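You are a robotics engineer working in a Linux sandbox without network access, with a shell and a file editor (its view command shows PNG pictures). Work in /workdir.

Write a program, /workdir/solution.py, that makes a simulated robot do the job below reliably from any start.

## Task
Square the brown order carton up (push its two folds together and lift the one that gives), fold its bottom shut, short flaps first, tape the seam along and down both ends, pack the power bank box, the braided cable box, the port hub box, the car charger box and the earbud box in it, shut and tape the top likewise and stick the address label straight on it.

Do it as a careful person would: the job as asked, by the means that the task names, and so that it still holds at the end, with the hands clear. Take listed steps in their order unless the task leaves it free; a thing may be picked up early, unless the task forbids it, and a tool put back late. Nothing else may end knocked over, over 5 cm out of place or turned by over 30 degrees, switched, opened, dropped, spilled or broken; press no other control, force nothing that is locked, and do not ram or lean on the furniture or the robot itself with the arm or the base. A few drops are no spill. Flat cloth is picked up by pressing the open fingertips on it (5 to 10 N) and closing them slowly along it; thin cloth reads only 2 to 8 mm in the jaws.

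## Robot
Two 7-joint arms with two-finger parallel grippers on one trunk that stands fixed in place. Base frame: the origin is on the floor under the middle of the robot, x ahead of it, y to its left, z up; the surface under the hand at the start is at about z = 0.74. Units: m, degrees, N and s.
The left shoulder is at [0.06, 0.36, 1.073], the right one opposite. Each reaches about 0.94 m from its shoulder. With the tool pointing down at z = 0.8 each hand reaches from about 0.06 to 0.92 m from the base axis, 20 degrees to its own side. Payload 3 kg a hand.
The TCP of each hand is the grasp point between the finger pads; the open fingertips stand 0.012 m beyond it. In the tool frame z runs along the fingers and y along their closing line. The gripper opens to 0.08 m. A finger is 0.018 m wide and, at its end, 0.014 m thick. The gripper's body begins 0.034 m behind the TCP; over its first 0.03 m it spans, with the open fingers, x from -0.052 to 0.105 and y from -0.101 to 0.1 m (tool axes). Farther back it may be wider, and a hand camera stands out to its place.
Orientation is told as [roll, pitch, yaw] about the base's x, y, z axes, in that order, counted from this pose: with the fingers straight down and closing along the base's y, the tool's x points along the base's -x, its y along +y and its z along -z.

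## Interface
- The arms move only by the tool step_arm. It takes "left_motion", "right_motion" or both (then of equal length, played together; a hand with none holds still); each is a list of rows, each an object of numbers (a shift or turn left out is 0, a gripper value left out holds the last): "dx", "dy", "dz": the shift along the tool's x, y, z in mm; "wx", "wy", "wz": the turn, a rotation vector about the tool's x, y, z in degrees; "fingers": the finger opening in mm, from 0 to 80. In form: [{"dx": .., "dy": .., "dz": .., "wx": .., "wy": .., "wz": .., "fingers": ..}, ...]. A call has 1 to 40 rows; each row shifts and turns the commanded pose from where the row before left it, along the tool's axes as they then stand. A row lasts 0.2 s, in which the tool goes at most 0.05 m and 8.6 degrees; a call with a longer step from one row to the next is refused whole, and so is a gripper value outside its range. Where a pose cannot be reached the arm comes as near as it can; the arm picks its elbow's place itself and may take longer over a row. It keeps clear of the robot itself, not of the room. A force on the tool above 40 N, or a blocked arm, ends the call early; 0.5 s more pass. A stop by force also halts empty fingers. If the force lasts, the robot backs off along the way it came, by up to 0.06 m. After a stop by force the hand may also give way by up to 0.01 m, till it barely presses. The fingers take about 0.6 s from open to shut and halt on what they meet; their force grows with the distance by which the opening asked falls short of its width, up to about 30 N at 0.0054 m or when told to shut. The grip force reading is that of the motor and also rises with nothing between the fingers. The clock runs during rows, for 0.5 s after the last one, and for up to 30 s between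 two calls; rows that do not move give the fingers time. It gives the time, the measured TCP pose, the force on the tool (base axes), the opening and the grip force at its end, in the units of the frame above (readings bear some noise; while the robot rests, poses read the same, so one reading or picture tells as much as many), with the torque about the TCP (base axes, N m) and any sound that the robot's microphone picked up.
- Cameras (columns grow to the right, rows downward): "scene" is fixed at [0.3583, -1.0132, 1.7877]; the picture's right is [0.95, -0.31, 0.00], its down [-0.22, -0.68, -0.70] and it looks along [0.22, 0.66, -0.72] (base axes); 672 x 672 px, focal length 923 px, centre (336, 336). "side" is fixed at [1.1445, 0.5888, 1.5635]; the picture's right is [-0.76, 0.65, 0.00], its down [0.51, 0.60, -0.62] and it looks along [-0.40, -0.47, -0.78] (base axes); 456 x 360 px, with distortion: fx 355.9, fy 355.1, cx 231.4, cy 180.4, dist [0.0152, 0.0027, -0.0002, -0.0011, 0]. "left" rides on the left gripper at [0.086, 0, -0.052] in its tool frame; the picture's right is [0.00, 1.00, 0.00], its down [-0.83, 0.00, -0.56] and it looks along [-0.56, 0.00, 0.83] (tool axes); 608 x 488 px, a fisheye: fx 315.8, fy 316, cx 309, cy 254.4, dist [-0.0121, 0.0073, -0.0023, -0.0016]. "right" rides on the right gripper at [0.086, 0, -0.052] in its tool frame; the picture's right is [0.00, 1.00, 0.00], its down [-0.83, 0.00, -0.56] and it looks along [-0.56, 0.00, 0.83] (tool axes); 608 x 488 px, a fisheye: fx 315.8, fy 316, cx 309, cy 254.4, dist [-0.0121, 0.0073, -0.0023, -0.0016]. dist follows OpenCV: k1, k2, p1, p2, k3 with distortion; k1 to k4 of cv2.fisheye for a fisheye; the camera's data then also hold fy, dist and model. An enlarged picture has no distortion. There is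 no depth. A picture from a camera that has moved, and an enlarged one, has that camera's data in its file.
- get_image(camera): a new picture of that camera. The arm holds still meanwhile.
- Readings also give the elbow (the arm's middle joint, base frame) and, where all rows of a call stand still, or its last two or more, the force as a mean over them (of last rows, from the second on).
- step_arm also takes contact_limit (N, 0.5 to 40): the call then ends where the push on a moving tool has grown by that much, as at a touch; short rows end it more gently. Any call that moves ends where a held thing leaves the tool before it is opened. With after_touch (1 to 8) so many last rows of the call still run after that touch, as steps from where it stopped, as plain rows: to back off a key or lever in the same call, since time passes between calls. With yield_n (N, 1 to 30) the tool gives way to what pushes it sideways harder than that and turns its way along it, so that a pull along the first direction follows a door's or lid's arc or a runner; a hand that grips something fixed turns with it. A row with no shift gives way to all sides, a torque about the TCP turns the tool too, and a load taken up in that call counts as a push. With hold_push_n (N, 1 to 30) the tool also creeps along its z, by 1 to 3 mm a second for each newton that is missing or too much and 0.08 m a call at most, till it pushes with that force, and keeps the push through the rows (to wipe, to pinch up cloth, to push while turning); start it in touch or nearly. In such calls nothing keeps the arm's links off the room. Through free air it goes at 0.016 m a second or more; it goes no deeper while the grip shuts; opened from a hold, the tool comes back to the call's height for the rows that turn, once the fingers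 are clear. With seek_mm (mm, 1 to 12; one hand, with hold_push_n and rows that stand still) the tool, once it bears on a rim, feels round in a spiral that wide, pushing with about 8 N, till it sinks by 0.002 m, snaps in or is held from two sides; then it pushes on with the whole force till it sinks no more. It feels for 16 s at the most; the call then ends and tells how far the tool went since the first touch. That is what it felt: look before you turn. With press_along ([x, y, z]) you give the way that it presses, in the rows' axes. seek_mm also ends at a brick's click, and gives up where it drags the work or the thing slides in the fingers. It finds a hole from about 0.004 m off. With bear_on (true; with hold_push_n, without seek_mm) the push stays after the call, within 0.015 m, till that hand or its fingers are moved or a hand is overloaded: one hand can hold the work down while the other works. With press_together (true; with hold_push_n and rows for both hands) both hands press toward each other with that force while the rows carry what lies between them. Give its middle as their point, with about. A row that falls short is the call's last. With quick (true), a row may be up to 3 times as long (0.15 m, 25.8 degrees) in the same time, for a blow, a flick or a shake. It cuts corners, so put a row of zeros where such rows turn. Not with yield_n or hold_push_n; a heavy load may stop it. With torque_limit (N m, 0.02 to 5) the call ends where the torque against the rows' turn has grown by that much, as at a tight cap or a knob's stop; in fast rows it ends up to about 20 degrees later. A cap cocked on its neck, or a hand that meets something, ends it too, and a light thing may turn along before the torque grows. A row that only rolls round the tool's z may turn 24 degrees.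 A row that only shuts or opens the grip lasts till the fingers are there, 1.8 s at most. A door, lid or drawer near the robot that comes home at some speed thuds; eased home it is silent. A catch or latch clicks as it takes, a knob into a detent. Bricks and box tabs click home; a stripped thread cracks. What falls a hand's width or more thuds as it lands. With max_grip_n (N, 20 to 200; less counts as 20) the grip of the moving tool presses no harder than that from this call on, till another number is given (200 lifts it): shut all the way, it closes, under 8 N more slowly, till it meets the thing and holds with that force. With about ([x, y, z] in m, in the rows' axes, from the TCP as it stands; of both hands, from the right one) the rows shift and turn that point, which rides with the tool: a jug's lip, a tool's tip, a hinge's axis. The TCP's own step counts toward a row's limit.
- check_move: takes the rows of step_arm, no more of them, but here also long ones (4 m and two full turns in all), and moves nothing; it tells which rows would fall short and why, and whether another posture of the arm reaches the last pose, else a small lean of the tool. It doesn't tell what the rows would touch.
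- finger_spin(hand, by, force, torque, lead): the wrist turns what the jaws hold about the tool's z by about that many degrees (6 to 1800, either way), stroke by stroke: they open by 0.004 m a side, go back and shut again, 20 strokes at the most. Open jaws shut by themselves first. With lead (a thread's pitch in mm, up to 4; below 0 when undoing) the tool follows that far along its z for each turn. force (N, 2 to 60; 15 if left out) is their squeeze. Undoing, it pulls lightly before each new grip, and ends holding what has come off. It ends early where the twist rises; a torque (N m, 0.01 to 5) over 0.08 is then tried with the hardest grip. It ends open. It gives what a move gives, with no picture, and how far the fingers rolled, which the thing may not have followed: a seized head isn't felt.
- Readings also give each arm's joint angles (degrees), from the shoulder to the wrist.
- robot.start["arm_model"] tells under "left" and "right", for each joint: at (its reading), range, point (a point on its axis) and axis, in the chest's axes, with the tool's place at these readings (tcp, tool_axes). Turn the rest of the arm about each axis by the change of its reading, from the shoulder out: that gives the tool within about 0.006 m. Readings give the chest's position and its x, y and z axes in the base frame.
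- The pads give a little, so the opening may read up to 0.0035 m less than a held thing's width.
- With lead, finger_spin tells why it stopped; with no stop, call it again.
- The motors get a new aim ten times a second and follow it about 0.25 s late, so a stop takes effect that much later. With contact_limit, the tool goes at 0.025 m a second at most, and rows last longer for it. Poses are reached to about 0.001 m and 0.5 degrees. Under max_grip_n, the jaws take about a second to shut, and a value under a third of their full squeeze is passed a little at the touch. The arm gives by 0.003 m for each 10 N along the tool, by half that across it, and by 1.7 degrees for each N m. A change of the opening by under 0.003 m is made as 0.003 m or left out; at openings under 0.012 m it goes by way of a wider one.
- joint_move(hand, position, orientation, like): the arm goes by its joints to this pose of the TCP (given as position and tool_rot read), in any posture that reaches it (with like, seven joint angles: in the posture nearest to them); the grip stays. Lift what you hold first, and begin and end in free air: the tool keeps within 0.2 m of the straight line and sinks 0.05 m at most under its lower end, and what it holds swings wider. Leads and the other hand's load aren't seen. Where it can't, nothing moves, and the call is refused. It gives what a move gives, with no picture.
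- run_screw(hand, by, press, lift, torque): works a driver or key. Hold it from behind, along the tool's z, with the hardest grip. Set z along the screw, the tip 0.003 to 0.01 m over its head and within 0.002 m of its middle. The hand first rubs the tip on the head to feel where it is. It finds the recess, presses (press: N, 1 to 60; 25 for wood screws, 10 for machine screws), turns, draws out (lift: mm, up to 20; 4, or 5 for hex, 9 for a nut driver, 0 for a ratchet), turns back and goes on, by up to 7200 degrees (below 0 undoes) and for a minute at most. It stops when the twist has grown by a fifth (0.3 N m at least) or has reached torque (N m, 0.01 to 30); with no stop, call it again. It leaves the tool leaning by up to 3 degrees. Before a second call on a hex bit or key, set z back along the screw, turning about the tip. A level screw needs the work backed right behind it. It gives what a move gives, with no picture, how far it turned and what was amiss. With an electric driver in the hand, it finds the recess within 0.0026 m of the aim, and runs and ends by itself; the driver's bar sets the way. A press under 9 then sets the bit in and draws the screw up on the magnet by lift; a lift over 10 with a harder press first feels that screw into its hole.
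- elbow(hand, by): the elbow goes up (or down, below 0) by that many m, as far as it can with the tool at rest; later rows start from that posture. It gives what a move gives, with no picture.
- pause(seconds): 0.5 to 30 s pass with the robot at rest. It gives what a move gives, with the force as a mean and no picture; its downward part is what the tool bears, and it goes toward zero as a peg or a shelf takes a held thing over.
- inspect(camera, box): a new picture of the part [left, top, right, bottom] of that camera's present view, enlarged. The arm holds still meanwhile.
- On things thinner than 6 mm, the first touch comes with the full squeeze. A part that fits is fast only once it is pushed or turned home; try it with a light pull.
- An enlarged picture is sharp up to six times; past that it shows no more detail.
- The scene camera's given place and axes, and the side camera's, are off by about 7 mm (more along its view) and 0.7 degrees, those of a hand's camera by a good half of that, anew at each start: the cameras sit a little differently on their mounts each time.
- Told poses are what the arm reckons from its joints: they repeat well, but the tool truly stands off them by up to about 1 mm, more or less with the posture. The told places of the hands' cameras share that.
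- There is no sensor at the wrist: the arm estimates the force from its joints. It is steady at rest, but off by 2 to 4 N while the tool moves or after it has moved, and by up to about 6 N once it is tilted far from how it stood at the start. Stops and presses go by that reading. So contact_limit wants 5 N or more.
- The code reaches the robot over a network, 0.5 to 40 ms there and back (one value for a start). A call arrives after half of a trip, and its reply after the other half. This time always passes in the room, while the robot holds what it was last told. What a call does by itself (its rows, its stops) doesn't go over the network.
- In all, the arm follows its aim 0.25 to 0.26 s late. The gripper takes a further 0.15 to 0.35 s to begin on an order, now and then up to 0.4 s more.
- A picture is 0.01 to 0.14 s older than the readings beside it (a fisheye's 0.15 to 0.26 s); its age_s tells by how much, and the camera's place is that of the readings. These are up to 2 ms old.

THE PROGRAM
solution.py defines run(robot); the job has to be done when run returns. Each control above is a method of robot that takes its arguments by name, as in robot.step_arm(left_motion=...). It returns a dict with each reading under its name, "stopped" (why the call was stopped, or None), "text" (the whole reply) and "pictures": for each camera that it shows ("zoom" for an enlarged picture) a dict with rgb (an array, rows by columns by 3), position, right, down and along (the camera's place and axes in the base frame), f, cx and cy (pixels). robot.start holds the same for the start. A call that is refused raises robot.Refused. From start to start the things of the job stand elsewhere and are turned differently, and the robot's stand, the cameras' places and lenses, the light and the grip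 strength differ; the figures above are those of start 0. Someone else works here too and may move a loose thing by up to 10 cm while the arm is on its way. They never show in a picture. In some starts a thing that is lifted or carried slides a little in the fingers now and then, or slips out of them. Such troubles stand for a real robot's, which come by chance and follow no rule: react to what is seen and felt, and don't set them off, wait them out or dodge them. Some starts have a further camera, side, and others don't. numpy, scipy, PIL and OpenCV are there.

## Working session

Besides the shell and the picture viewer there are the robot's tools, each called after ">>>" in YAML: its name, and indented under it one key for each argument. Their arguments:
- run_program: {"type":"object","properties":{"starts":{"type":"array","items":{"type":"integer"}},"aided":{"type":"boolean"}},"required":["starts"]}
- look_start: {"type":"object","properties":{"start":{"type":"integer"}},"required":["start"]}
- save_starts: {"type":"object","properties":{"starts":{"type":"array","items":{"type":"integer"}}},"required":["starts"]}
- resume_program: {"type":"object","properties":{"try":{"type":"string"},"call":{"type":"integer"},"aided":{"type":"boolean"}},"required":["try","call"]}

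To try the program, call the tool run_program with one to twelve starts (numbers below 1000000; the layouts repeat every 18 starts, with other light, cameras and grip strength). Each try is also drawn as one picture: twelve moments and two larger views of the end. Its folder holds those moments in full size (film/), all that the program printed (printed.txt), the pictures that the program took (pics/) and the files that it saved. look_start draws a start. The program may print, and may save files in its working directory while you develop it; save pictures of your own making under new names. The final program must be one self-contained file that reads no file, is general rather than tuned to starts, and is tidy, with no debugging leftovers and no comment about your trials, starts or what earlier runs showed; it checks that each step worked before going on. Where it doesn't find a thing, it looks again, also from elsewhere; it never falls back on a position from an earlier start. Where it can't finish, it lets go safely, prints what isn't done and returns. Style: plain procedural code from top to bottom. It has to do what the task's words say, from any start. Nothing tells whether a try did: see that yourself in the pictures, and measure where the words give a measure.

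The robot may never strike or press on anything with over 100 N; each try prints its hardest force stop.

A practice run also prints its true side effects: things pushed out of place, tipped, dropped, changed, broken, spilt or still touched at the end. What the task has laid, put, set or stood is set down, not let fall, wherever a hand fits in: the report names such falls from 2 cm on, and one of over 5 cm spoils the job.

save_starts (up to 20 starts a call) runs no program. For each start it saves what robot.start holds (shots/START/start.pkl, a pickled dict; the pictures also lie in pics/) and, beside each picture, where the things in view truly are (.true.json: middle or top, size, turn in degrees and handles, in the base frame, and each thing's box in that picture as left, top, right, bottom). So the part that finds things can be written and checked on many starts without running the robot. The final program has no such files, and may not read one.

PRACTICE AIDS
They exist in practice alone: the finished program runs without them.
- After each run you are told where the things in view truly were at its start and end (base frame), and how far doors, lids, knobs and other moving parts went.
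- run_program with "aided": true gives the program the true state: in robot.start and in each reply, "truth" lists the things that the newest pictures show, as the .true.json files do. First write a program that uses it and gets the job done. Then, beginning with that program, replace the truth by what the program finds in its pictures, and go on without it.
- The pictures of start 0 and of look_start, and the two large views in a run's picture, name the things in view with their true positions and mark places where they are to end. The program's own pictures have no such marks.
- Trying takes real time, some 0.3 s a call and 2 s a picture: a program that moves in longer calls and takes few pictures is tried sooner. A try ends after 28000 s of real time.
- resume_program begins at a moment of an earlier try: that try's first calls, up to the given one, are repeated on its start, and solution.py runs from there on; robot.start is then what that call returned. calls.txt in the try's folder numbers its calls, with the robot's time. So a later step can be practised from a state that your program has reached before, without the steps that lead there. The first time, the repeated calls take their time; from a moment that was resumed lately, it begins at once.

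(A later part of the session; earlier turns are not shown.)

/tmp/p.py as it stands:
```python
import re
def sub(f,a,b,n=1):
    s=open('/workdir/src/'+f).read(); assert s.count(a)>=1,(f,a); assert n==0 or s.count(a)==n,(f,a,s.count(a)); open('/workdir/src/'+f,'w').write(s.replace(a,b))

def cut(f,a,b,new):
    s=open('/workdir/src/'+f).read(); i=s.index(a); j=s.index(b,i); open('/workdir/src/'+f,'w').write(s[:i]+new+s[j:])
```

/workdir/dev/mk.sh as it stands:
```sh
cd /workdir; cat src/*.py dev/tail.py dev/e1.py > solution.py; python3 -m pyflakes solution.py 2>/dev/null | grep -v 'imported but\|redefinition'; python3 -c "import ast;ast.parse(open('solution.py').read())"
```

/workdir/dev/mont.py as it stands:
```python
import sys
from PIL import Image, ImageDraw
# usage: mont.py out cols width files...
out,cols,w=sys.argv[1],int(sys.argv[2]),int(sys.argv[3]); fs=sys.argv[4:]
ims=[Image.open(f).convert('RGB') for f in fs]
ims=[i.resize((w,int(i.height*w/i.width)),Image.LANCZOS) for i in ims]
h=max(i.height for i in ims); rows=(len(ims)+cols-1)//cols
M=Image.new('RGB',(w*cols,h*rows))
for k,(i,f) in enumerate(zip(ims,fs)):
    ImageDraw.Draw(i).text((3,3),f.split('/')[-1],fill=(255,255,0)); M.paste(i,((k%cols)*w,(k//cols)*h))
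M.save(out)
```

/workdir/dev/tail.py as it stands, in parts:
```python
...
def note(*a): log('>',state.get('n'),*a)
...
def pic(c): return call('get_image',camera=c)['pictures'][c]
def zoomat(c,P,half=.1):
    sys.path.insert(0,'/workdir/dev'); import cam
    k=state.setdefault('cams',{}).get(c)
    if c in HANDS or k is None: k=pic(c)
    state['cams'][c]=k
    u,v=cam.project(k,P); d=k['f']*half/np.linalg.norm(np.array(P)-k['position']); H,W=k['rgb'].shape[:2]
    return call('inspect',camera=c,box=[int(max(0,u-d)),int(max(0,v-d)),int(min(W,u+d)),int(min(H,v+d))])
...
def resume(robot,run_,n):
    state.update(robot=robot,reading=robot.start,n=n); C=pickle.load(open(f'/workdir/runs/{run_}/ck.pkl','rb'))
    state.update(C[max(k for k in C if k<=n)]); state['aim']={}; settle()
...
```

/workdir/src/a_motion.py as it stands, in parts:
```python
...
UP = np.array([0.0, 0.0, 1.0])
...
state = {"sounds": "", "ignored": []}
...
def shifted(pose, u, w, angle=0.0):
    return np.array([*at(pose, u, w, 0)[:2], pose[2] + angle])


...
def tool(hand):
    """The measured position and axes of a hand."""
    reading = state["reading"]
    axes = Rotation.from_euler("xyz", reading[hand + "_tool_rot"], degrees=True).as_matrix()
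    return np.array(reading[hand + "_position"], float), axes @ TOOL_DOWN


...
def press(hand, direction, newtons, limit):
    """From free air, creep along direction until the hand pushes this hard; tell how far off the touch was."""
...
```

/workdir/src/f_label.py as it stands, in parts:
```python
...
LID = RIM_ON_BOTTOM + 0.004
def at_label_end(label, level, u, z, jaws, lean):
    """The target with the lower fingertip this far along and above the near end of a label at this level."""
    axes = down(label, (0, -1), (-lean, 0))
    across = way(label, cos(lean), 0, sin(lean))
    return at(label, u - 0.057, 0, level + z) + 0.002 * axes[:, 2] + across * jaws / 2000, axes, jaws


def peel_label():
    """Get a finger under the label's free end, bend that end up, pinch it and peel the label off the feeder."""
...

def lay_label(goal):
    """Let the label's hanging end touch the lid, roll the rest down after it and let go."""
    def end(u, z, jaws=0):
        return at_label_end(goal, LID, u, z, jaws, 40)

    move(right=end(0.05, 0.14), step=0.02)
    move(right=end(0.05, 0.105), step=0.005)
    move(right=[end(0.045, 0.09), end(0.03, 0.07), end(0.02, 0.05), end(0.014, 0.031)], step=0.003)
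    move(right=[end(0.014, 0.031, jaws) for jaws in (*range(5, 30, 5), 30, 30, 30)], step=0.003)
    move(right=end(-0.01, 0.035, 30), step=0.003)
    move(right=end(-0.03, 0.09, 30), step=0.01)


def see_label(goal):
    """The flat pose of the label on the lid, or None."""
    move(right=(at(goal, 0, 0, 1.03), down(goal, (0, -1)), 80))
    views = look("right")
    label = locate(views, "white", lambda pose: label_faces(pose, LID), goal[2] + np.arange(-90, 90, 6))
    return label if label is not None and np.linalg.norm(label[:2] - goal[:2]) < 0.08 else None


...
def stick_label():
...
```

```bash
cd /workdir && for r in 104_start25 104_start61; do ls runs/$r/pics/*_right.png | tail -14 | head -4 | xargs -n1 basename | tr '\n' ' '; done; A=$(ls runs/104_start25/pics/*_right.png | tail -12 | head -3);  B=$(ls runs/104_start61/pics/*_right.png | tail -12 | head -3); python3 dev/mont.py v/a.png 3 420 $A $B; grep  'peel_label\|lay_label\|label' runs/104_start61/log.txt | tail -32 | head -12 | cut -c1-120; grep -B3 -A8 '^#64 ' runs/104_start62/log.txt | cut -c1-260
```

```text
668_right.png 672_right.png 675_right.png 690_right.png 673_right.png 678_right.png 681_right.png 697_right.png > 536 label [ 0.937 -0.426  2.394] err  [1.0, 0.38, 0.41, 0.31]
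> 624 label [ 0.937 -0.426  2.444] err  [1.0, 0.34, 0.41, 0.25]
> 627 label [ 0.937 -0.426  2.457] err  [1.0, 0.22, 0.47, 0.25]
#628 peel_label:1490 t1125 R(0,-0,-1)w49.9 [ 0.887 -0.427  0.855] q[-2, 55, -2, 75, 13, 19, -107] 
#629 peel_label:1492 t1128 R(1,-0,0)w49.9 [ 0.899 -0.427  0.827] q[-3, 61, -1, 68, 12, 20, -107] 
#630 peel_label:1494 t1131 R(1,-1,-0)w49.9 [ 0.917 -0.426  0.857] q[-3, 62, -2, 62, 11, 25, -105] 
#631 peel_label:1495 t1134 R(3,-3,-0)w0.3 [ 0.898 -0.427  0.849] q[-3, 59, -1, 70, 11, 21, -106] 
#632 peel_label:1496 t1139 R(0,-1,-1)w0.3 [ 0.94  -0.425  0.944] q[-3, 61, -2, 50, 9, 38, -102] 
#633 peel_label:1497 t1140 R(1,-1,0)w0.3 [ 0.94  -0.425  1.014] q[-3, 58, -2, 47, 8, 45, -101] 
#634 lay_label:1505 t1146 R(1,-2,0)w0.3 [ 0.69  -0.004  0.987] q[75, 39, -48, 98, -14, 37, -10] 
#635 lay_label:1506 t1148 R(2,-1,1)w0.3 [ 0.69  -0.005  0.953] q[73, 42, -46, 99, -14, 34, -9] 
#636 lay_label:1507 t1154 R(0,-0,0)w0.3 [0.658 0.014 0.879] q[76, 48, -45, 102, -13, 29, -3] 
#61 open_tube:651 t73 L(-0,-2,0)w60.1 [0.643 0.235 0.771] q[-8, 38, 19, 114, -24, 30, -48] R(-0,1,2)w60.1 [ 0.756 -0.234  0.772] q[2, 51, 8, 85, -10, 43, -87] 
#62 open_tube:652 t74 L(-0,-2,1)w60.1 [0.645 0.228 0.755] q[-7, 41, 19, 112, -25, 29, -46] R(-1,0,9)w60.1 [ 0.755 -0.226  0.761] q[3, 53, 8, 84, -10, 43, -87] 
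#63 open_tube:654 t75 L(0,-3,1)w60.1 [0.645 0.227 0.753] q[-7, 41, 18, 112, -25, 29, -46] R(-2,-1,15)w60.1 [ 0.755 -0.225  0.76 ] q[4, 54, 8, 83, -10, 44, -86] 
#64 open_tube:657 t83 L(-1,-1,-2)w59.8 [0.658 0.174 0.752] q[-1, 45, 18, 106, -25, 33, -42] R(-0,-2,1)w60.1 [ 0.757 -0.234  0.869] q[1, 41, 10, 87, -9, 50, -88]  !['row 40 (left hand): passed its limit at 40 N ']
> 64 FAILED a move fell short (stopped in row 40 (left hand): the force on the tool passed its limit at 40 N (the readings are from after the 
#65 back_off:241 t84 L(-1,0,-2)w73.8 [0.659 0.175 0.752] q[-1, 45, 18, 106, -25, 33, -42] R(0,-3,1)w74.2 [ 0.757 -0.234  0.869] q[1, 41, 10, 88, -9, 50, -87] 
#66 back_off:247 t85 R(-0,1,2)w74.2 [ 0.757 -0.233  0.909] q[1, 38, 11, 87, -8, 54, -88] 
#67 back_off:247 t87 R(-1,0,2)w74.2 [ 0.72  -0.233  1.059] q[0, 22, 13, 89, -5, 67, -89] 
#68 back_off:247 t88 L(0,-1,-2)w73.8 [0.658 0.174 0.792] q[-3, 40, 20, 107, -23, 36, -44] 
#69 back_off:247 t92 L(0,-1,-2)w73.8 [0.659 0.175 1.059] q[-8, 16, 29, 101, -9, 65, -53] 
#70 go_home:222 t93 L(2,-3,1)w79.9 [0.621 0.281 1.159] q[-21, 0, 24, 106, 16, 73, -74] R(-1,2,2)w79.9 [ 0.619 -0.28   1.158] q[-7, 0, 10, 107, 16, 73, -74] 
#71 go_home:222 t94 L(0,-3,1)w79.9 [0.621 0.28  1.159] q[-21, 0, 24, 106, 15, 73, -74] R(-1,0,3)w79.9 [ 0.619 -0.28   1.159] q[-7, 0, 10, 106, 15, 73, -74] 
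```

View /workdir/v/a.png

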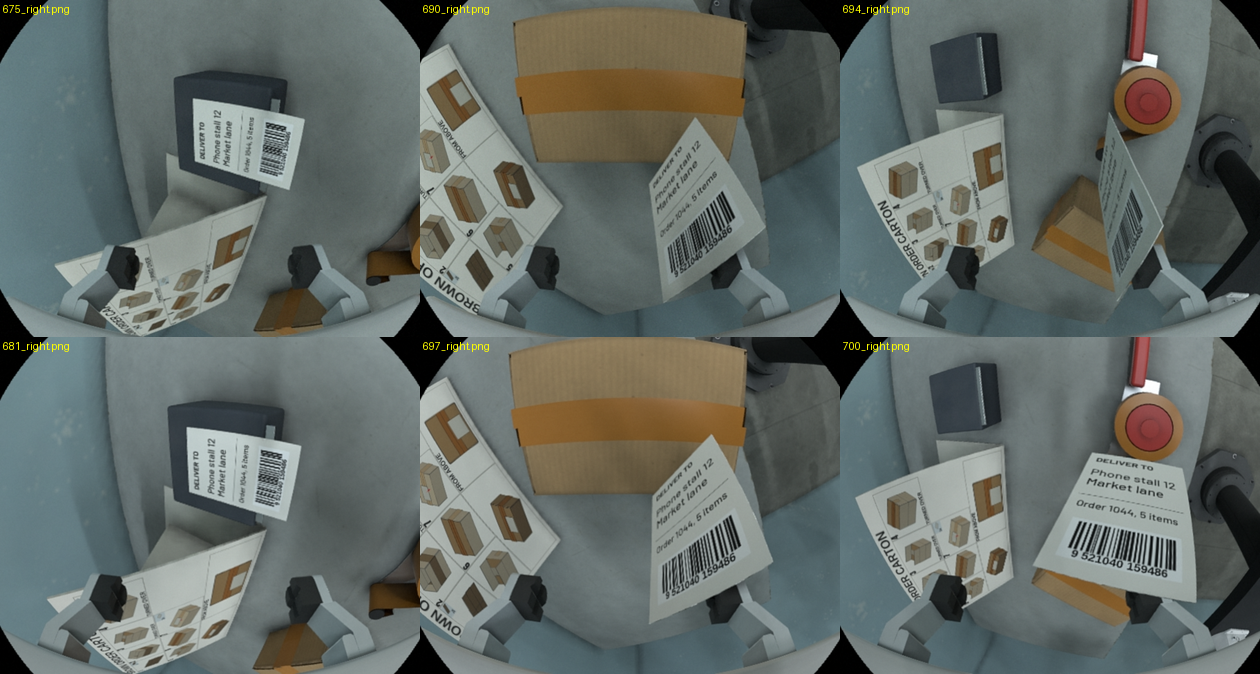

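```bash
cd /workdir && for r in 104_start44 104_start62; do grep -E 'lying|hover|gun \[|open_tube:6(4|5)|drag' runs/$r/log.txt | head -24 | sed 's/q\[[^]]*\]//g' | cut -c1-150 | awk 'NR<=22'; done
cat > dev/e1.py <<'EOF'
def main(robot):
    resume(robot,'104_start25',617)
    global move
    mv=move
    def move(*a,**k):
        r=mv(*a,**k)
        if tool('right')[0][2]<1.02:
            zoomat('scene',tool('right')[0]-[0,0,.03],.12); t=state['Tn'].get('address label'); note('L',t and (t['centre'],t['yaw'],t['tilt']))
        return r
    peel_label(); lay_label(shifted(state["carton"], 0, 0.045))
EOF
sh dev/mk.sh; sed -n 612,620p runs/104_start25/calls.txt
```

```text
#6 find_lying:570 t5 L(-0,1,0)w80.0 [0.619 0.28  1.16 ]  R(-1,1,-1)w80.0 [ 0.62 -0.28  1.16]  
> 9 lying [  0.674   0.079 -76.139] 3.1 err None [1.0, 1.0] 
> 29 gun [ 0.671 -0.442 96.555] err  [0.95, 0.52, 0.49, 0.43]
> 32 gun [ 0.672 -0.442 96.721] err  [0.99, 0.47, 0.56, 0.55]
#34 find_lying:570 t35 L(-1,-0,0)w80.0 [0.619 0.28  1.16 ]  R(0,0,1)w80.0 [ 0.62 -0.28  1.16]  
> 37 lying [  0.679   0.081 -76.859] 1.9 err None [0.95, 0.45, 0.95, 0.95] 
#38 drag:601 t40 R(-2,2,-0)w80.0 [ 0.725 -0.115  0.835]  
#39 drag:603 t44 R(1,-0,-0)w80.0 [ 0.724 -0.112  0.772]  
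#46 drag:608 t50 R(0,-0,2)w80.0 [ 0.721 -0.1    0.763]   !['row 5 (right hand): changed by as much as was asked']
#47 drag:609 t51 R(-1,0,0)w80.0 [ 0.722 -0.1    0.832]  
#49 find_lying:570 t54 L(0,-0,0)w80.0 [0.619 0.28  1.16 ]  R(-2,2,-1)w80.0 [ 0.621 -0.28   1.16 ]  
> 52 lying [  0.68    0.094 -77.966] 1.9 err None [0.93, 0.93] 
#53 open_tube:643 t58 L(-1,0,1)w60.1 [0.659 0.191 0.892]  R(-0,1,2)w60.1 [ 0.74  -0.179  0.892]  
> 56 hover 0.7439 [ 0.001 -0.    -0.056]
#57 open_tube:649 t60 L(0,1,1)w60.1 [0.656 0.208 0.802]  R(-2,-0,2)w60.1 [ 0.743 -0.197  0.803]  
#58 open_tube:651 t63 L(1,0,-0)w60.1 [0.649 0.243 0.772]  R(-2,1,-0)w60.1 [ 0.749 -0.23   0.771]  
#59 open_tube:652 t64 L(-0,1,1)w60.1 [0.65  0.236 0.757]  R(-2,1,5)w60.1 [ 0.748 -0.222  0.758]  
#60 open_tube:654 t65 L(1,0,2)w60.1 [0.651 0.234 0.754]  R(-0,0,2)w60.1 [ 0.748 -0.222  0.752]  
#61 open_tube:657 t73 L(-2,8,-2)w60.1 [0.664 0.171 0.754]  R(-0,-6,4)w60.1 [ 0.751 -0.236  0.866]  
#62 open_tube:657 t74 L(-1,9,-1)w60.1 [0.668 0.154 0.754]  R(1,-8,4)w60.1 [ 0.754 -0.253  0.866]  
#67 find_lying:570 t88 L(0,0,2)w80.0 [0.621 0.28  1.16 ]  R(-1,0,1)w80.0 [ 0.62 -0.28  1.16]  
> 70 lying [  0.701  -0.006 -78.782] 48.2 err None [0.94, 0.94, 0.94, 0.21] 
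#6 find_lying:570 t6 L(-2,-2,1)w79.9 [0.62  0.281 1.16 ]  R(0,1,3)w79.9 [ 0.62  -0.279  1.16 ]  
> 9 lying [  0.671   0.082 -76.02 ] -0.0 err None [0.99, 0.99] 
> 30 gun [ 0.673 -0.442 96.948] err  [0.96, 0.51, 0.49, 0.68]
> 33 gun [ 0.674 -0.443 97.142] err  [1.0, 0.54, 0.48, 0.48]
#36 find_lying:570 t42 L(0,-1,0)w79.9 [0.62  0.28  1.161]  R(-1,-1,1)w79.9 [ 0.62  -0.279  1.16 ]  
> 39 lying [  0.678   0.081 -76.33 ] 1.8 err None [0.96, 0.46, 0.96, 0.96] 
#40 drag:601 t47 R(-3,-0,1)w79.9 [ 0.726 -0.114  0.836]  
#41 drag:603 t51 R(-1,-1,2)w79.9 [ 0.725 -0.112  0.773]  
#48 drag:608 t56 R(0,2,3)w79.9 [ 0.726 -0.106  0.764]   !['row 4 (right hand): changed by as much as was asked']
#49 drag:609 t58 R(1,1,1)w79.9 [ 0.726 -0.106  0.834]  
#52 find_lying:570 t62 L(-2,0,0)w79.9 [0.62  0.28  1.159]  R(-1,-1,2)w79.9 [ 0.62 -0.28  1.16]  
> 55 lying [  0.678   0.089 -76.441] 1.8 err None [0.96, 0.96] 
#56 open_tube:643 t67 L(1,-2,-0)w60.1 [0.654 0.187 0.892]  R(-1,1,2)w60.1 [ 0.744 -0.183  0.893]  
> 59 hover 0.7468 [ 0.001 -0.001 -0.023]
#60 open_tube:649 t70 L(-1,-3,-2)w60.1 [0.651 0.204 0.803]  R(-2,1,1)w60.1 [ 0.749 -0.201  0.802]  
#61 open_tube:651 t73 L(-0,-2,0)w60.1 [0.643 0.235 0.771]  R(-0,1,2)w60.1 [ 0.756 -0.234  0.772]  
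#62 open_tube:652 t74 L(-0,-2,1)w60.1 [0.645 0.228 0.755]  R(-1,0,9)w60.1 [ 0.755 -0.226  0.761]  
#63 open_tube:654 t75 L(0,-3,1)w60.1 [0.645 0.227 0.753]  R(-2,-1,15)w60.1 [ 0.755 -0.225  0.76 ]  
#64 open_tube:657 t83 L(-1,-1,-2)w59.8 [0.658 0.174 0.752]  R(-0,-2,1)w60.1 [ 0.757 -0.234  0.869]   !['row 40 (left hand): passed its limit at 40 N '
#72 find_lying:570 t94 L(1,-3,1)w79.9 [0.621 0.28  1.159]  R(-1,0,3)w79.9 [ 0.619 -0.28   1.159]  
> 75 lying [  0.69    0.038 -76.298] 17.9 err None [0.87, 0.88, 0.88, 0.86] 
#76 drag:601 t99 R(-2,2,2)w79.9 [ 0.736 -0.155  0.835]  
612 1105.5 s pause
613 1105.5 s get_image
614 1105.5 s get_image
615 1108.2 s step_arm
616 1109.5 s step_arm
617 1110.5 s pause
618 1110.6 s get_image
619 1112.5 s step_arm
620 1113.5 s pause
```

>>> resume_program:
  try: "104_start25"
  call: 615
  aided: true

```text
start 25: the program ran to its end; ended at 1151 s after 32 calls; force stops 0; side effects: order label is still touched; picture: runs/105_start25/film.png
truly, at the start (base frame, m): brown order carton middle [0.689, 0.075, 0.742], turned -79.0 degrees; power bank box middle [0.816, 0.277, 0.758], turned -7.0 degrees; brown order carton inside top [0.646, 0.066, 0.833], turned -79.0 degrees; braided cable box middle [0.851, 0.396, 0.753], turned -12.0 degrees; port hub box middle [0.799, -0.305, 0.754], turned 9.0 degrees; car charger box middle [0.655, 0.408, 0.758], turned -2.0 degrees; earbud box middle [0.69, 0.272, 0.759], turned -2.0 degrees; address label middle [0.937, -0.423, 0.815], turned -88.0 degrees; brown order carton back bottom flap middle [0.629, -0.12, 0.752], turned to 0.0 degrees (shut 90.0, open 0.0); brown order carton front bottom flap middle [0.595, 0.056, 0.742], turned to 0.0 degrees (shut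 90.0, open 0.0); brown order carton back wall middle [0.724, -0.102, 0.752], turned to 178.0 degrees (shut 90.0, open 0.0); brown order carton left bottom flap middle [0.591, 0.097, 0.749], turned to 0.0 degrees (shut 90.0, open 0.0); brown order carton left wall middle [0.682, 0.114, 0.749], turned to 2.0 degrees (shut 90.0, open 0.0); red tape gun middle [0.649, -0.419, 0.769], turned 86.0 degrees; brown order carton back top flap middle [0.819, -0.083, 0.752], turned to 0.0 degrees (shut 90.0, open 0.0)
truly, at the end (base frame, m): brown order carton middle [0.632, -0.125, 0.792], turned 149.0 degrees; power bank box middle [0.586, -0.005, 0.765], turned 60.0 degrees; brown order carton inside top [0.678, -0.046, 0.748], turned 149.0 degrees; braided cable box middle [0.76, -0.109, 0.76], turned 62.0 degrees; port hub box middle [0.728, -0.058, 0.761], turned -117.0 degrees; car charger box middle [0.656, -0.044, 0.761], turned 61.0 degrees; earbud box middle [0.659, -0.047, 0.798], turned 61.0 degrees; address label middle [0.655, 0.023, 0.891], turned -119.0 degrees; brown order carton right top flap middle [0.602, 0.001, 0.839], turned to 89.8 degrees (shut 90.0, open 0.0); brown order carton back top flap middle [0.696, -0.003, 0.843], turned to 90.1 degrees (shut 90.0, open 0.0); brown order carton front top flap middle [0.655, -0.086, 0.843], turned to 90.1 degrees (shut 90.0, open 0.0); brown order carton right wall middle [0.562, 0.023, 0.792], turned to 87.9 degrees (shut 90.0, open 0.0); brown order carton back wall middle [0.719, 0.036, 0.792], turned to 92.1 degrees (shut 90.0, open 0.0); brown order carton left top flap middle [0.749, -0.089, 0.839], turned to 89.8 degrees (shut 90.0, open 0.0); brown order carton back bottom flap middle [0.696, -0.003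, 0.742], turned to 90.0 degrees (shut 90.0, open 0.0); brown order carton front bottom flap middle [0.655, -0.086, 0.742], turned to 90.0 degrees (shut 90.0, open 0.0)
truly, parts that move: brown order carton back bottom flap turns from 90 (shut) to 0 (open) degrees: 0 at the start, -70.5 to 90.3 on the way, 90 at the end; brown order carton front bottom flap turns from 90 (shut) to 0 (open) degrees: 0 at the start, -71.4 to 90.3 on the way, 90 at the end; brown order carton back wall turns from 90 (shut) to 0 (open) degrees: 178 at the start, 48.2 to 178 on the way, 92.1 at the end; brown order carton left bottom flap turns from 90 (shut) to 0 (open) degrees: 0 at the start, 0 to 101.9 on the way, 89.7 at the end; brown order carton left wall turns from 90 (shut) to 0 (open) degrees: 2 at the start, 2 to 131.8 on the way, 87.9 at the end; brown order carton back top flap turns from 90 (shut) to 0 (open) degrees: 0 at the start, -69.9 to 90.3 on the way, 90.1 at the end; brown order carton left top flap turns from 90 (shut) to 0 (open) degrees: 0 at the start, -29.3 to 99.8 on the way, 89.8 at the end; brown order carton front top flap turns from 90 (shut) to 0 (open) degrees: 0 at the start, -69.5 to 90.3 on the way, 90.1 at the end
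```

```bash
cd /workdir && grep '> [0-9]* L \|label' runs/105_start25/log.txt | grep '^>' | cut -c1-150; Z=$(ls runs/105_start25/pics/*zoom*.png); echo $Z | wc -w; python3 dev/mont.py v/a.png 4 320 $Z
```

```text
> 620 label [ 0.939 -0.424  3.174] err [ 2.4 -0.6  1.2] [1.0, 0.41, 0.38, 0.56]
> 623 L ([0.937, -0.423, 0.815], -88.0, 0)
> 625 label [ 0.938 -0.425  2.984] err [ 0.9 -2.1  1. ] [1.0, 0.41, 0.47, 0.16]
> 627 L ([0.937, -0.423, 0.815], -88.0, 0)
> 629 L ([0.937, -0.423, 0.815], -88.0, 0)
> 631 L ([0.944, -0.423, 0.831], -88.0, 0)
> 633 L ([0.947, -0.422, 0.832], -87.0, 0)
> 635 L ([0.965, -0.422, 0.891], -87.0, 67)
> 637 L ([0.966, -0.421, 0.961], -87.0, 66)
> 639 L ([0.721, -0.018, 0.939], -120.0, 61)
> 641 L ([0.722, -0.018, 0.904], -120.0, 59)
> 643 L ([0.708, -0.009, 0.861], -120.0, 3)
> 645 L ([0.711, -0.011, 0.861], -120.0, 17)
> 647 L ([0.689, 0.003, 0.864], -119.0, 19)
> 649 L ([0.655, 0.023, 0.891], -119.0, 55)
13
```

View /workdir/v/a.png

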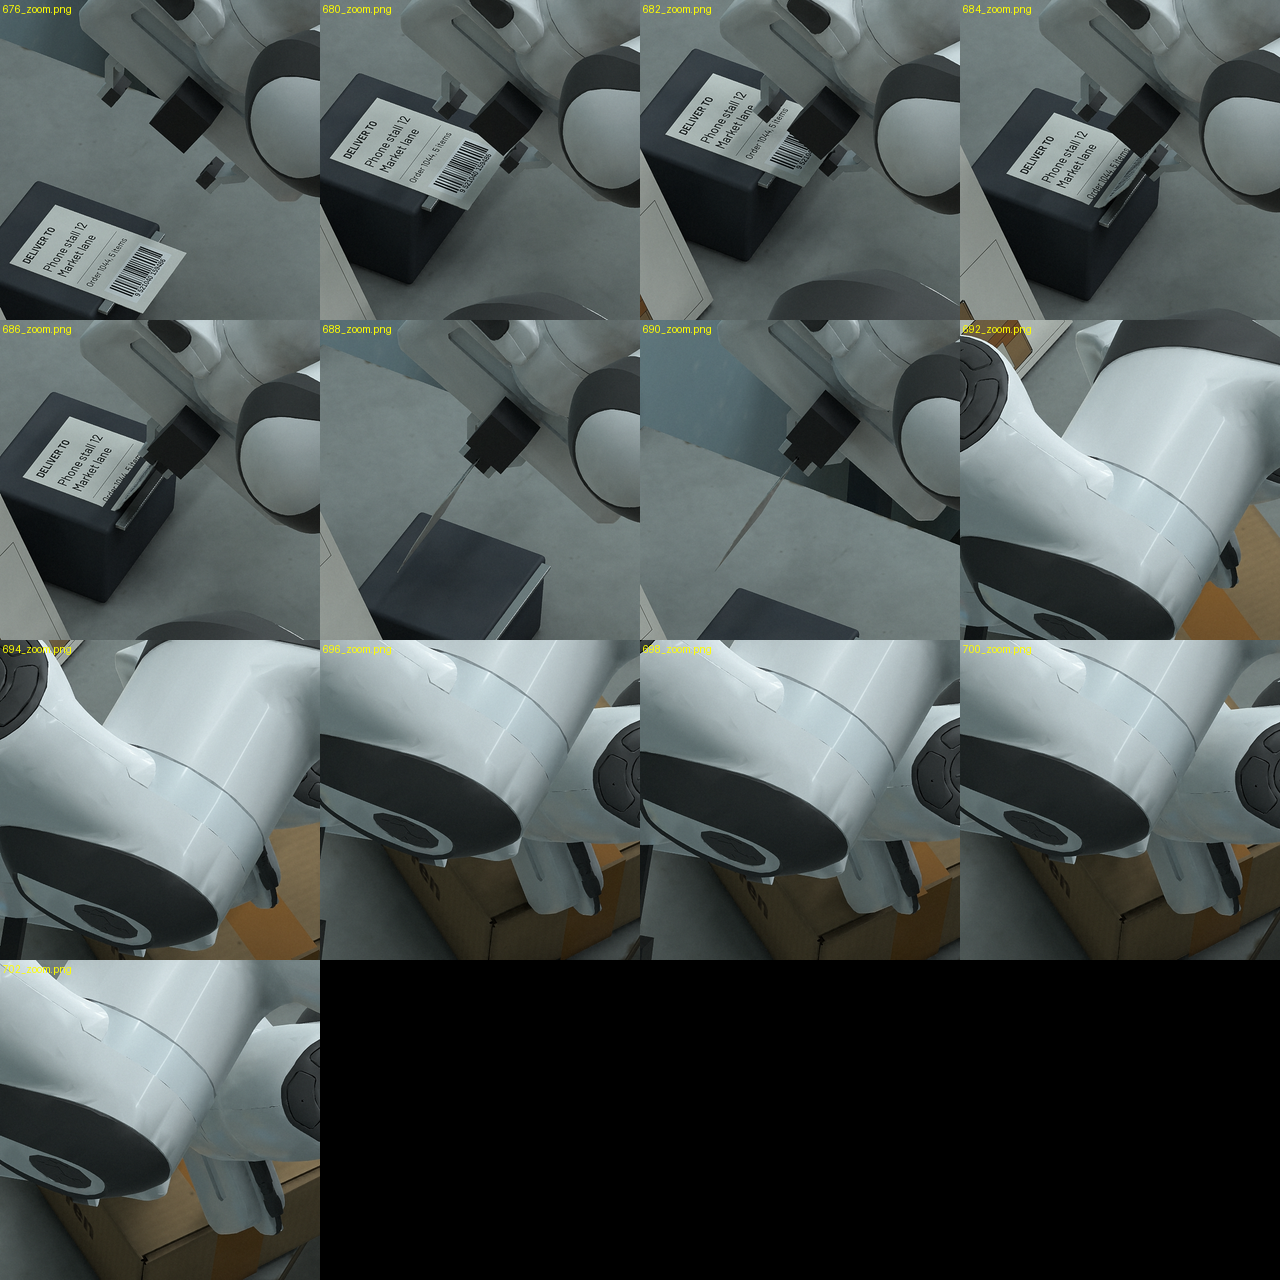

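```bash
cd /workdir && sed -n '/^#41 /,/^#49 /p' runs/104_start62/log.txt | sed 's/q\[[^]]*\]//g' | cut -c1-110; sed -n '/^#76 /,/^#100 /p' runs/104_start62/log.txt | grep -v 'look\|go_home' | sed 's/q\[[^]]*\]//g' | cut -c1-150; echo; grep -h -B1 'drag:[0-9]* t[0-9][0-9] ' runs/09[28]*/log.txt | grep -A1 'press' | grep -v '^--' | sed 's/q\[[^]]*\]//g; s/bW.*//' | cut -c1-110 | head -20
python3 - <<'EOF'
exec(open('/tmp/p.py').read())
cut('f_label.py','def lay_label(goal):','def see_label(goal):','''def lay_label(goal):
    """Let the label's hanging end touch the lid, roll the rest down, press it on with the upper finger and let go."""
    def end(u, z, jaws=0, lean=40):
        return at_label_end(goal, LID, u, z, jaws, lean)

    move(right=end(0.05, 0.14), step=0.02)
    move(right=end(0.05, 0.105), step=0.005)
    move(right=[end(0.045, 0.09), end(0.03, 0.07), end(0.02, 0.05), end(0.014, 0.031)], step=0.003)
    move(right=[end(0.014, 0.031, jaws) for jaws in (*range(5, 60, 5), 60, 60, 60)], step=0.003)
    move(right=[end(0.014, 0.03, 60, lean) for lean in range(35, -11, -5)], step=0.005)
    press("right", -UP, 5, 0.02)
    move(right=[end(0.014, 0.033, 60, -10), end(-0.01, 0.035, 60, -10)], step=0.003)
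    move(right=end(-0.03, 0.09, 60, -10), step=0.01)


''')
EOF
cat > dev/e1.py <<'EOF'
def main(robot):
    resume(robot,'104_start25',617)
    global move, close_in
    mv=move; ci=close_in
    def move(*a,**k):
        r=mv(*a,**k)
        if tool('right')[0][2]<1.0 and tool('right')[0][1]>-.2 and k.get('step',.04)<=.005:
            pic('side'); t=state['Tn'].get('address label'); note('L',t and (t['centre'],t['yaw'],t['tilt']))
        return r
    def close_in(*a): return shifted(ci(*a),OFF,0)
    stick_label(); pic('side')
OFF=0.003
EOF
sh dev/mk.sh; sed -n '/def lay_label/,/def see_label/p' src/f_label.py | tail -5
```

```text
#41 drag:603 t51 R(-1,-1,2)w79.9 [ 0.725 -0.112  0.773]  
#42 press:190 t52 R(-2,1,2)w79.9 [ 0.725 -0.112  0.77 ]  
#43 press:190 t52 R(-1,1,2)w79.9 [ 0.725 -0.112  0.767]  
#44 press:190 t53 R(-1,0,2)w79.9 [ 0.725 -0.112  0.764]  
#45 press:190 t54 R(-3,-0,7)w79.6 [ 0.726 -0.112  0.764]  
#46 press:190 t54 R(-5,-1,10)w79.9 [ 0.726 -0.112  0.764]  
#47 press:190 t55 R(-3,-1,11)w79.9 [ 0.726 -0.112  0.764]  
#48 drag:608 t56 R(0,2,3)w79.9 [ 0.726 -0.106  0.764]   !['row 4 (right hand): changed by as much as was asked
#49 drag:609 t58 R(1,1,1)w79.9 [ 0.726 -0.106  0.834]  
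#76 drag:601 t99 R(-2,2,2)w79.9 [ 0.736 -0.155  0.835]  
#77 drag:603 t101 R(-0,2,5)w79.9 [ 0.738 -0.155  0.807]   !['row 8 (right hand): changed by as much as was asked']
#78 drag:606 t102 R(-1,3,3)w79.9 [ 0.738 -0.155  0.811]  
#79 press:190 t103 R(-0,2,5)w79.9 [ 0.738 -0.156  0.808]  
#80 press:190 t103 R(0,2,6)w79.9 [ 0.738 -0.156  0.806]  
#81 press:190 t104 R(0,1,8)w79.9 [ 0.738 -0.155  0.806]  
#82 press:190 t105 R(-0,2,11)w79.9 [ 0.738 -0.155  0.806]  
#83 press:190 t106 R(-0,2,11)w79.9 [ 0.738 -0.155  0.806]  
#84 press:190 t106 R(1,2,12)w79.9 [ 0.738 -0.155  0.805]  
#85 drag:608 t110 R(-1,0,1)w79.9 [ 0.718 -0.076  0.8  ]  
#86 drag:609 t111 R(-2,0,0)w79.9 [ 0.718 -0.076  0.87 ]  
#88 find_lying:570 t115 L(0,-2,0)w79.9 [0.621 0.28  1.159]  R(-0,1,0)w79.9 [ 0.62  -0.282  1.158]  
> 91 lying [  0.686   0.069 -77.897] 2.1 err None [0.96, 0.96] 
#92 open_tube:643 t118 L(-1,-1,-1)w59.8 [0.666 0.166 0.892]  R(0,-0,1)w60.1 [ 0.745 -0.205  0.891]  
> 95 hover 0.7312 [ 0.001 -0.001 -0.107]
#96 open_tube:649 t121 L(1,-2,0)w59.8 [0.662 0.182 0.801]  R(-2,1,1)w60.1 [ 0.75  -0.223  0.8  ]  
#97 open_tube:651 t123 L(0,-3,0)w59.8 [0.655 0.216 0.772]  R(-1,1,3)w60.1 [ 0.756 -0.254  0.773]  
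#98 open_tube:652 t124 L(-1,-0,1)w59.8 [0.657 0.21  0.757]  R(-1,-1,7)w60.1 [ 0.754 -0.248  0.761]  
#99 open_tube:654 t125 L(-1,-0,0)w59.8 [0.657 0.208 0.753]  R(-2,-1,13)w60.1 [ 0.755 -0.246  0.761]  
#100 open_tube:657 t134 L(-3,10,-2)w60.1 [0.671 0.146 0.754]  R(1,-8,8)w60.1 [ 0.758 -0.262  0.87 ]  

#45 press:189 t48 R(-1,-2,12)w79.7 [ 0.704 -0.098  0.763]  
#46 drag:593 t49 R(0,-6,11)w80.0 [ 0.703 -0.083  0.763]  
#45 press:189 t49 R(-3,-2,9)w79.8 [ 0.719 -0.097  0.764]  
#46 drag:593 t50 R(1,-5,10)w80.1 [ 0.72  -0.087  0.764]  
#44 press:189 t45 R(-4,-3,10)w79.9 [ 0.71  -0.126  0.764]  
#45 drag:593 t46 R(0,-5,9)w79.9 [ 0.71  -0.105  0.764]  
#45 press:189 t46 R(-4,-2,10)w80.0 [ 0.727 -0.121  0.763]  lW=2
#46 drag:593 t47 R(-2,-6,8)w80.0 [ 0.725 -0.109  0.763]  lW=2
#45 press:189 t47 R(-2,-2,10)w79.8 [ 0.703 -0.099  0.764]  
#46 drag:602 t48 R(2,-5,9)w79.8 [ 0.702 -0.083  0.764]  
#46 press:189 t48 R(-2,-2,10)w79.9 [ 0.732 -0.148  0.764]  
#47 drag:602 t50 R(1,1,-0)w79.9 [ 0.731 -0.133  0.764]   !['row 5 (right hand): changed by as much as was aske
#44 press:189 t46 R(-4,-3,11)w80.0 [ 0.728 -0.116  0.764]  
#45 drag:602 t47 R(0,-0,0)w80.0 [ 0.728 -0.114  0.764]   !['row 3 (right hand): changed by as much as was aske
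    move(right=[end(0.014, 0.033, 60, -10), end(-0.01, 0.035, 60, -10)], step=0.003)
    move(right=end(-0.03, 0.09, 60, -10), step=0.01)


def see_label(goal):
```

>>> resume_program:
  try: "104_start25"
  call: 615
  aided: true

```text
start 25: the program ran to its end; ended at 1201 s after 58 calls; force stops 0; side effects: none; picture: runs/106_start25/film.png
truly, at the start (base frame, m): brown order carton middle [0.689, 0.075, 0.742], turned -79.0 degrees; power bank box middle [0.816, 0.277, 0.758], turned -7.0 degrees; brown order carton inside top [0.646, 0.066, 0.833], turned -79.0 degrees; braided cable box middle [0.851, 0.396, 0.753], turned -12.0 degrees; port hub box middle [0.799, -0.305, 0.754], turned 9.0 degrees; car charger box middle [0.655, 0.408, 0.758], turned -2.0 degrees; earbud box middle [0.69, 0.272, 0.759], turned -2.0 degrees; address label middle [0.937, -0.423, 0.815], turned -88.0 degrees; brown order carton back bottom flap middle [0.629, -0.12, 0.752], turned to 0.0 degrees (shut 90.0, open 0.0); brown order carton front bottom flap middle [0.595, 0.056, 0.742], turned to 0.0 degrees (shut 90.0, open 0.0); brown order carton back wall middle [0.724, -0.102, 0.752], turned to 178.0 degrees (shut 90.0, open 0.0); brown order carton left bottom flap middle [0.591, 0.097, 0.749], turned to 0.0 degrees (shut 90.0, open 0.0); brown order carton left wall middle [0.682, 0.114, 0.749], turned to 2.0 degrees (shut 90.0, open 0.0); red tape gun middle [0.649, -0.419, 0.769], turned 86.0 degrees; brown order carton back top flap middle [0.819, -0.083, 0.752], turned to 0.0 degrees (shut 90.0, open 0.0)
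truly, at the end (base frame, m): brown order carton middle [0.631, -0.125, 0.792], turned 149.0 degrees; address label middle [0.707, -0.01, 0.845], turned -121.0 degrees; brown order carton front top flap middle [0.655, -0.086, 0.843], turned to 90.0 degrees (shut 90.0, open 0.0); brown order carton left top flap middle [0.749, -0.09, 0.839], turned to 89.7 degrees (shut 90.0, open 0.0); red tape gun middle [0.65, -0.413, 0.769], turned 88.0 degrees; brown order carton right top flap middle [0.602, 0.001, 0.839], turned to 89.7 degrees (shut 90.0, open 0.0); brown order carton back top flap middle [0.697, -0.004, 0.843], turned to 90.0 degrees (shut 90.0, open 0.0); brown order carton left wall middle [0.789, -0.112, 0.792], turned to 87.9 degrees (shut 90.0, open 0.0)
truly, parts that move: brown order carton back bottom flap turns from 90 (shut) to 0 (open) degrees: 0 at the start, 0 to 0 on the way, 0 at the end; brown order carton front bottom flap turns from 90 (shut) to 0 (open) degrees: 0 at the start, 0 to 0 on the way, 0 at the end; brown order carton back wall turns from 90 (shut) to 0 (open) degrees: 178 at the start, 92.1 to 178 on the way, 92.1 at the end; brown order carton left bottom flap turns from 90 (shut) to 0 (open) degrees: 0 at the start, 0 to 0 on the way, 0 at the end; brown order carton left wall turns from 90 (shut) to 0 (open) degrees: 2 at the start, 2 to 87.9 on the way, 87.9 at the end; brown order carton back top flap turns from 90 (shut) to 0 (open) degrees: 0 at the start, 0 to 90.1 on the way, 90 at the end; brown order carton front top flap turns from 90 (shut) to 0 (open) degrees: 90.1 at the start, 90 to 90.1 on the way, 90 at the end; brown order carton left top flap turns from 90 (shut) to 0 (open) degrees: 89.9 at the start, 89.7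 to 89.9 on the way, 89.7 at the end
```

```bash
cd /workdir && ls runs | tail -8 && grep '^>' runs/106_start25/log.txt | cut -c1-200 | tail -40; cat dev/e1.py
```

```text
103_start62
104_start25
104_start31
104_start44
104_start61
104_start62
105_start25
106_start25
> 620 label [ 0.94  -0.424  3.105] err [ 2.5 -0.6  1.1] [1.0, 0.34, 0.41, 0.47]
> 623 label [ 0.938 -0.425  3.026] err [ 1.1 -2.1  1. ] [1.0, 0.41, 0.44, 0.28]
> 632 L ([0.722, -0.018, 0.904], -120.0, 60)
> 634 L ([0.708, -0.01, 0.861], -120.0, 5)
> 636 L ([0.711, -0.012, 0.861], -121.0, 17)
> 638 L ([0.709, -0.011, 0.861], -121.0, 17)
> 646 L ([0.707, -0.01, 0.845], -121.0, 0)
> 650 label [  0.709  -0.012 -30.242] err [ 1.7 -1.9  0.8] [1.0, 0.38, 0.52, 0.38]
> 672 label [  0.709  -0.012 -30.295] err [ 1.6 -2.   0.7] [1.0, 0.36, 0.38, 0.38]
def main(robot):
    resume(robot,'104_start25',617)
    global move, close_in
    mv=move; ci=close_in
    def move(*a,**k):
        r=mv(*a,**k)
        if tool('right')[0][2]<1.0 and tool('right')[0][1]>-.2 and k.get('step',.04)<=.005:
            pic('side'); t=state['Tn'].get('address label'); note('L',t and (t['centre'],t['yaw'],t['tilt']))
        return r
    def close_in(*a): return shifted(ci(*a),OFF,0)
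    stick_label(); pic('side')
OFF=0.003
```

```bash
cd /workdir && cat src/f_label.py src/g_run.py
```

```text
# ---------------------------------------------------------------- the label

LID = RIM_ON_BOTTOM + 0.004


def at_label_end(label, level, u, z, jaws, lean):
    """The target with the lower fingertip this far along and above the near end of a label at this level."""
    axes = down(label, (0, -1), (-lean, 0))
    across = way(label, cos(lean), 0, sin(lean))
    return at(label, u - 0.057, 0, level + z) + 0.002 * axes[:, 2] + across * jaws / 2000, axes, jaws


def peel_label():
    """Get a finger under the label's free end, bend that end up, pinch it and peel the label off the feeder."""
    def end(pose, u, z, jaws=50):
        return at_label_end(pose, FEEDER_TOP, u, z, jaws, 30)

    label = close_in("right", search("right", *LABEL), lambda pose: above(end(pose, -0.016, 0), 0.13, 80), *LABEL)
    move(right=above(end(label, -0.016, 0), 0.03))
    settle("right")
    move(right=[end(label, -0.016, 0), end(label, -0.003, 0)], step=0.005)
    bending = [(0, 0), (0.0005, 0.006), (0.002, 0.012), (0.005, 0.018), (0.009, 0.025), (0.015, 0.031)]
    move(right=[end(label, *point) for point in bending], step=0.003)
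    move(right=[end(label, 0.018, 0.035, jaws) for jaws in (*range(45, 0, -5), 0, 0, 0)], step=0.003)
    move(right=[end(label, 0.025, 0.05, 0), end(label, 0.06, 0.13, 0)], step=0.005)
    move(right=raised("right", 0.07), step=0.02)


def lay_label(goal):
    """Let the label's hanging end touch the lid, roll the rest down, press it on with the upper finger and let go."""
    def end(u, z, jaws=0, lean=40):
        return at_label_end(goal, LID, u, z, jaws, lean)

    move(right=end(0.05, 0.14), step=0.02)
    move(right=end(0.05, 0.105), step=0.005)
    move(right=[end(0.045, 0.09), end(0.03, 0.07), end(0.02, 0.05), end(0.014, 0.031)], step=0.003)
    move(right=[end(0.014, 0.031, jaws) for jaws in (*range(5, 60, 5), 60, 60, 60)], step=0.003)
    move(right=[end(0.014, 0.03, 60, lean) for lean in range(35, -11, -5)], step=0.005)
    press("right", -UP, 5, 0.02)
    move(right=[end(0.014, 0.033, 60, -10), end(-0.01, 0.035, 60, -10)], step=0.003)
    move(right=end(-0.03, 0.09, 60, -10), step=0.01)


def see_label(goal):
    """The flat pose of the label on the lid, or None."""
    move(right=(at(goal, 0, 0, 1.03), down(goal, (0, -1)), 80))
    views = look("right")
    label = locate(views, "white", lambda pose: label_faces(pose, LID), goal[2] + np.arange(-90, 90, 6))
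    return label if label is not None and np.linalg.norm(label[:2] - goal[:2]) < 0.08 else None


def press_label(label):
    """Dab the label down all over with the two fingertips."""
    axes, level = down(label, (0, -1)), LID + TIP
    move(right=(at(label, 0, 0, level + 0.01), axes, 0))
    level += 0.01 - press("right", -UP, 5, 0.025)
    for jaws in (0, 36, 72):
        for w in (0, -0.025, 0.025):
            spot_on = at(label, 0, w, level), axes, jaws
            move(right=[raised("right", 0.012), above(spot_on, 0.008), above(spot_on, 0.008), above(spot_on, 0.008),
                        above(spot_on, -0.003), above(spot_on, -0.003)], step=0.01)
    move(right=raised("right", 0.1))


def stick_label():
    goal = shifted(state["carton"], 0, 0.045)
    for _ in range(3):
        try:
            peel_label()
            lay_label(goal)
        except Failed:
            back_off("right")
        label = see_label(goal)
        if label is not None:
            break
    else:
        raise Failed("the label is not on the lid")
    press_label(label)
    label = see_label(goal)
    go_home()
    if label is None or abs(label[2] - goal[2]) > 8:
        raise Failed("the label does not sit straight")


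# ---------------------------------------------------------------- the job

STEPS = [("squaring the carton up", square_up), ("shutting and taping its bottom", shut_bottom),
         ("turning it over", stand_open), ("packing the boxes", pack_boxes),
         ("shutting and taping its top", shut_top), ("sticking the label on", stick_label)]


def run(robot):
    state.update(robot=robot, reading=robot.start, aim={})
    settle()
    for count, (_, step) in enumerate(STEPS):
        try:
            step()
        except Failed as trouble:
            print("Not done: %s. The reason: %s." % (", ".join(name for name, _ in STEPS[count:]), trouble))
            with suppress(Failed):
                back_off()
            return
    print("The carton is packed, taped and labelled.")
```

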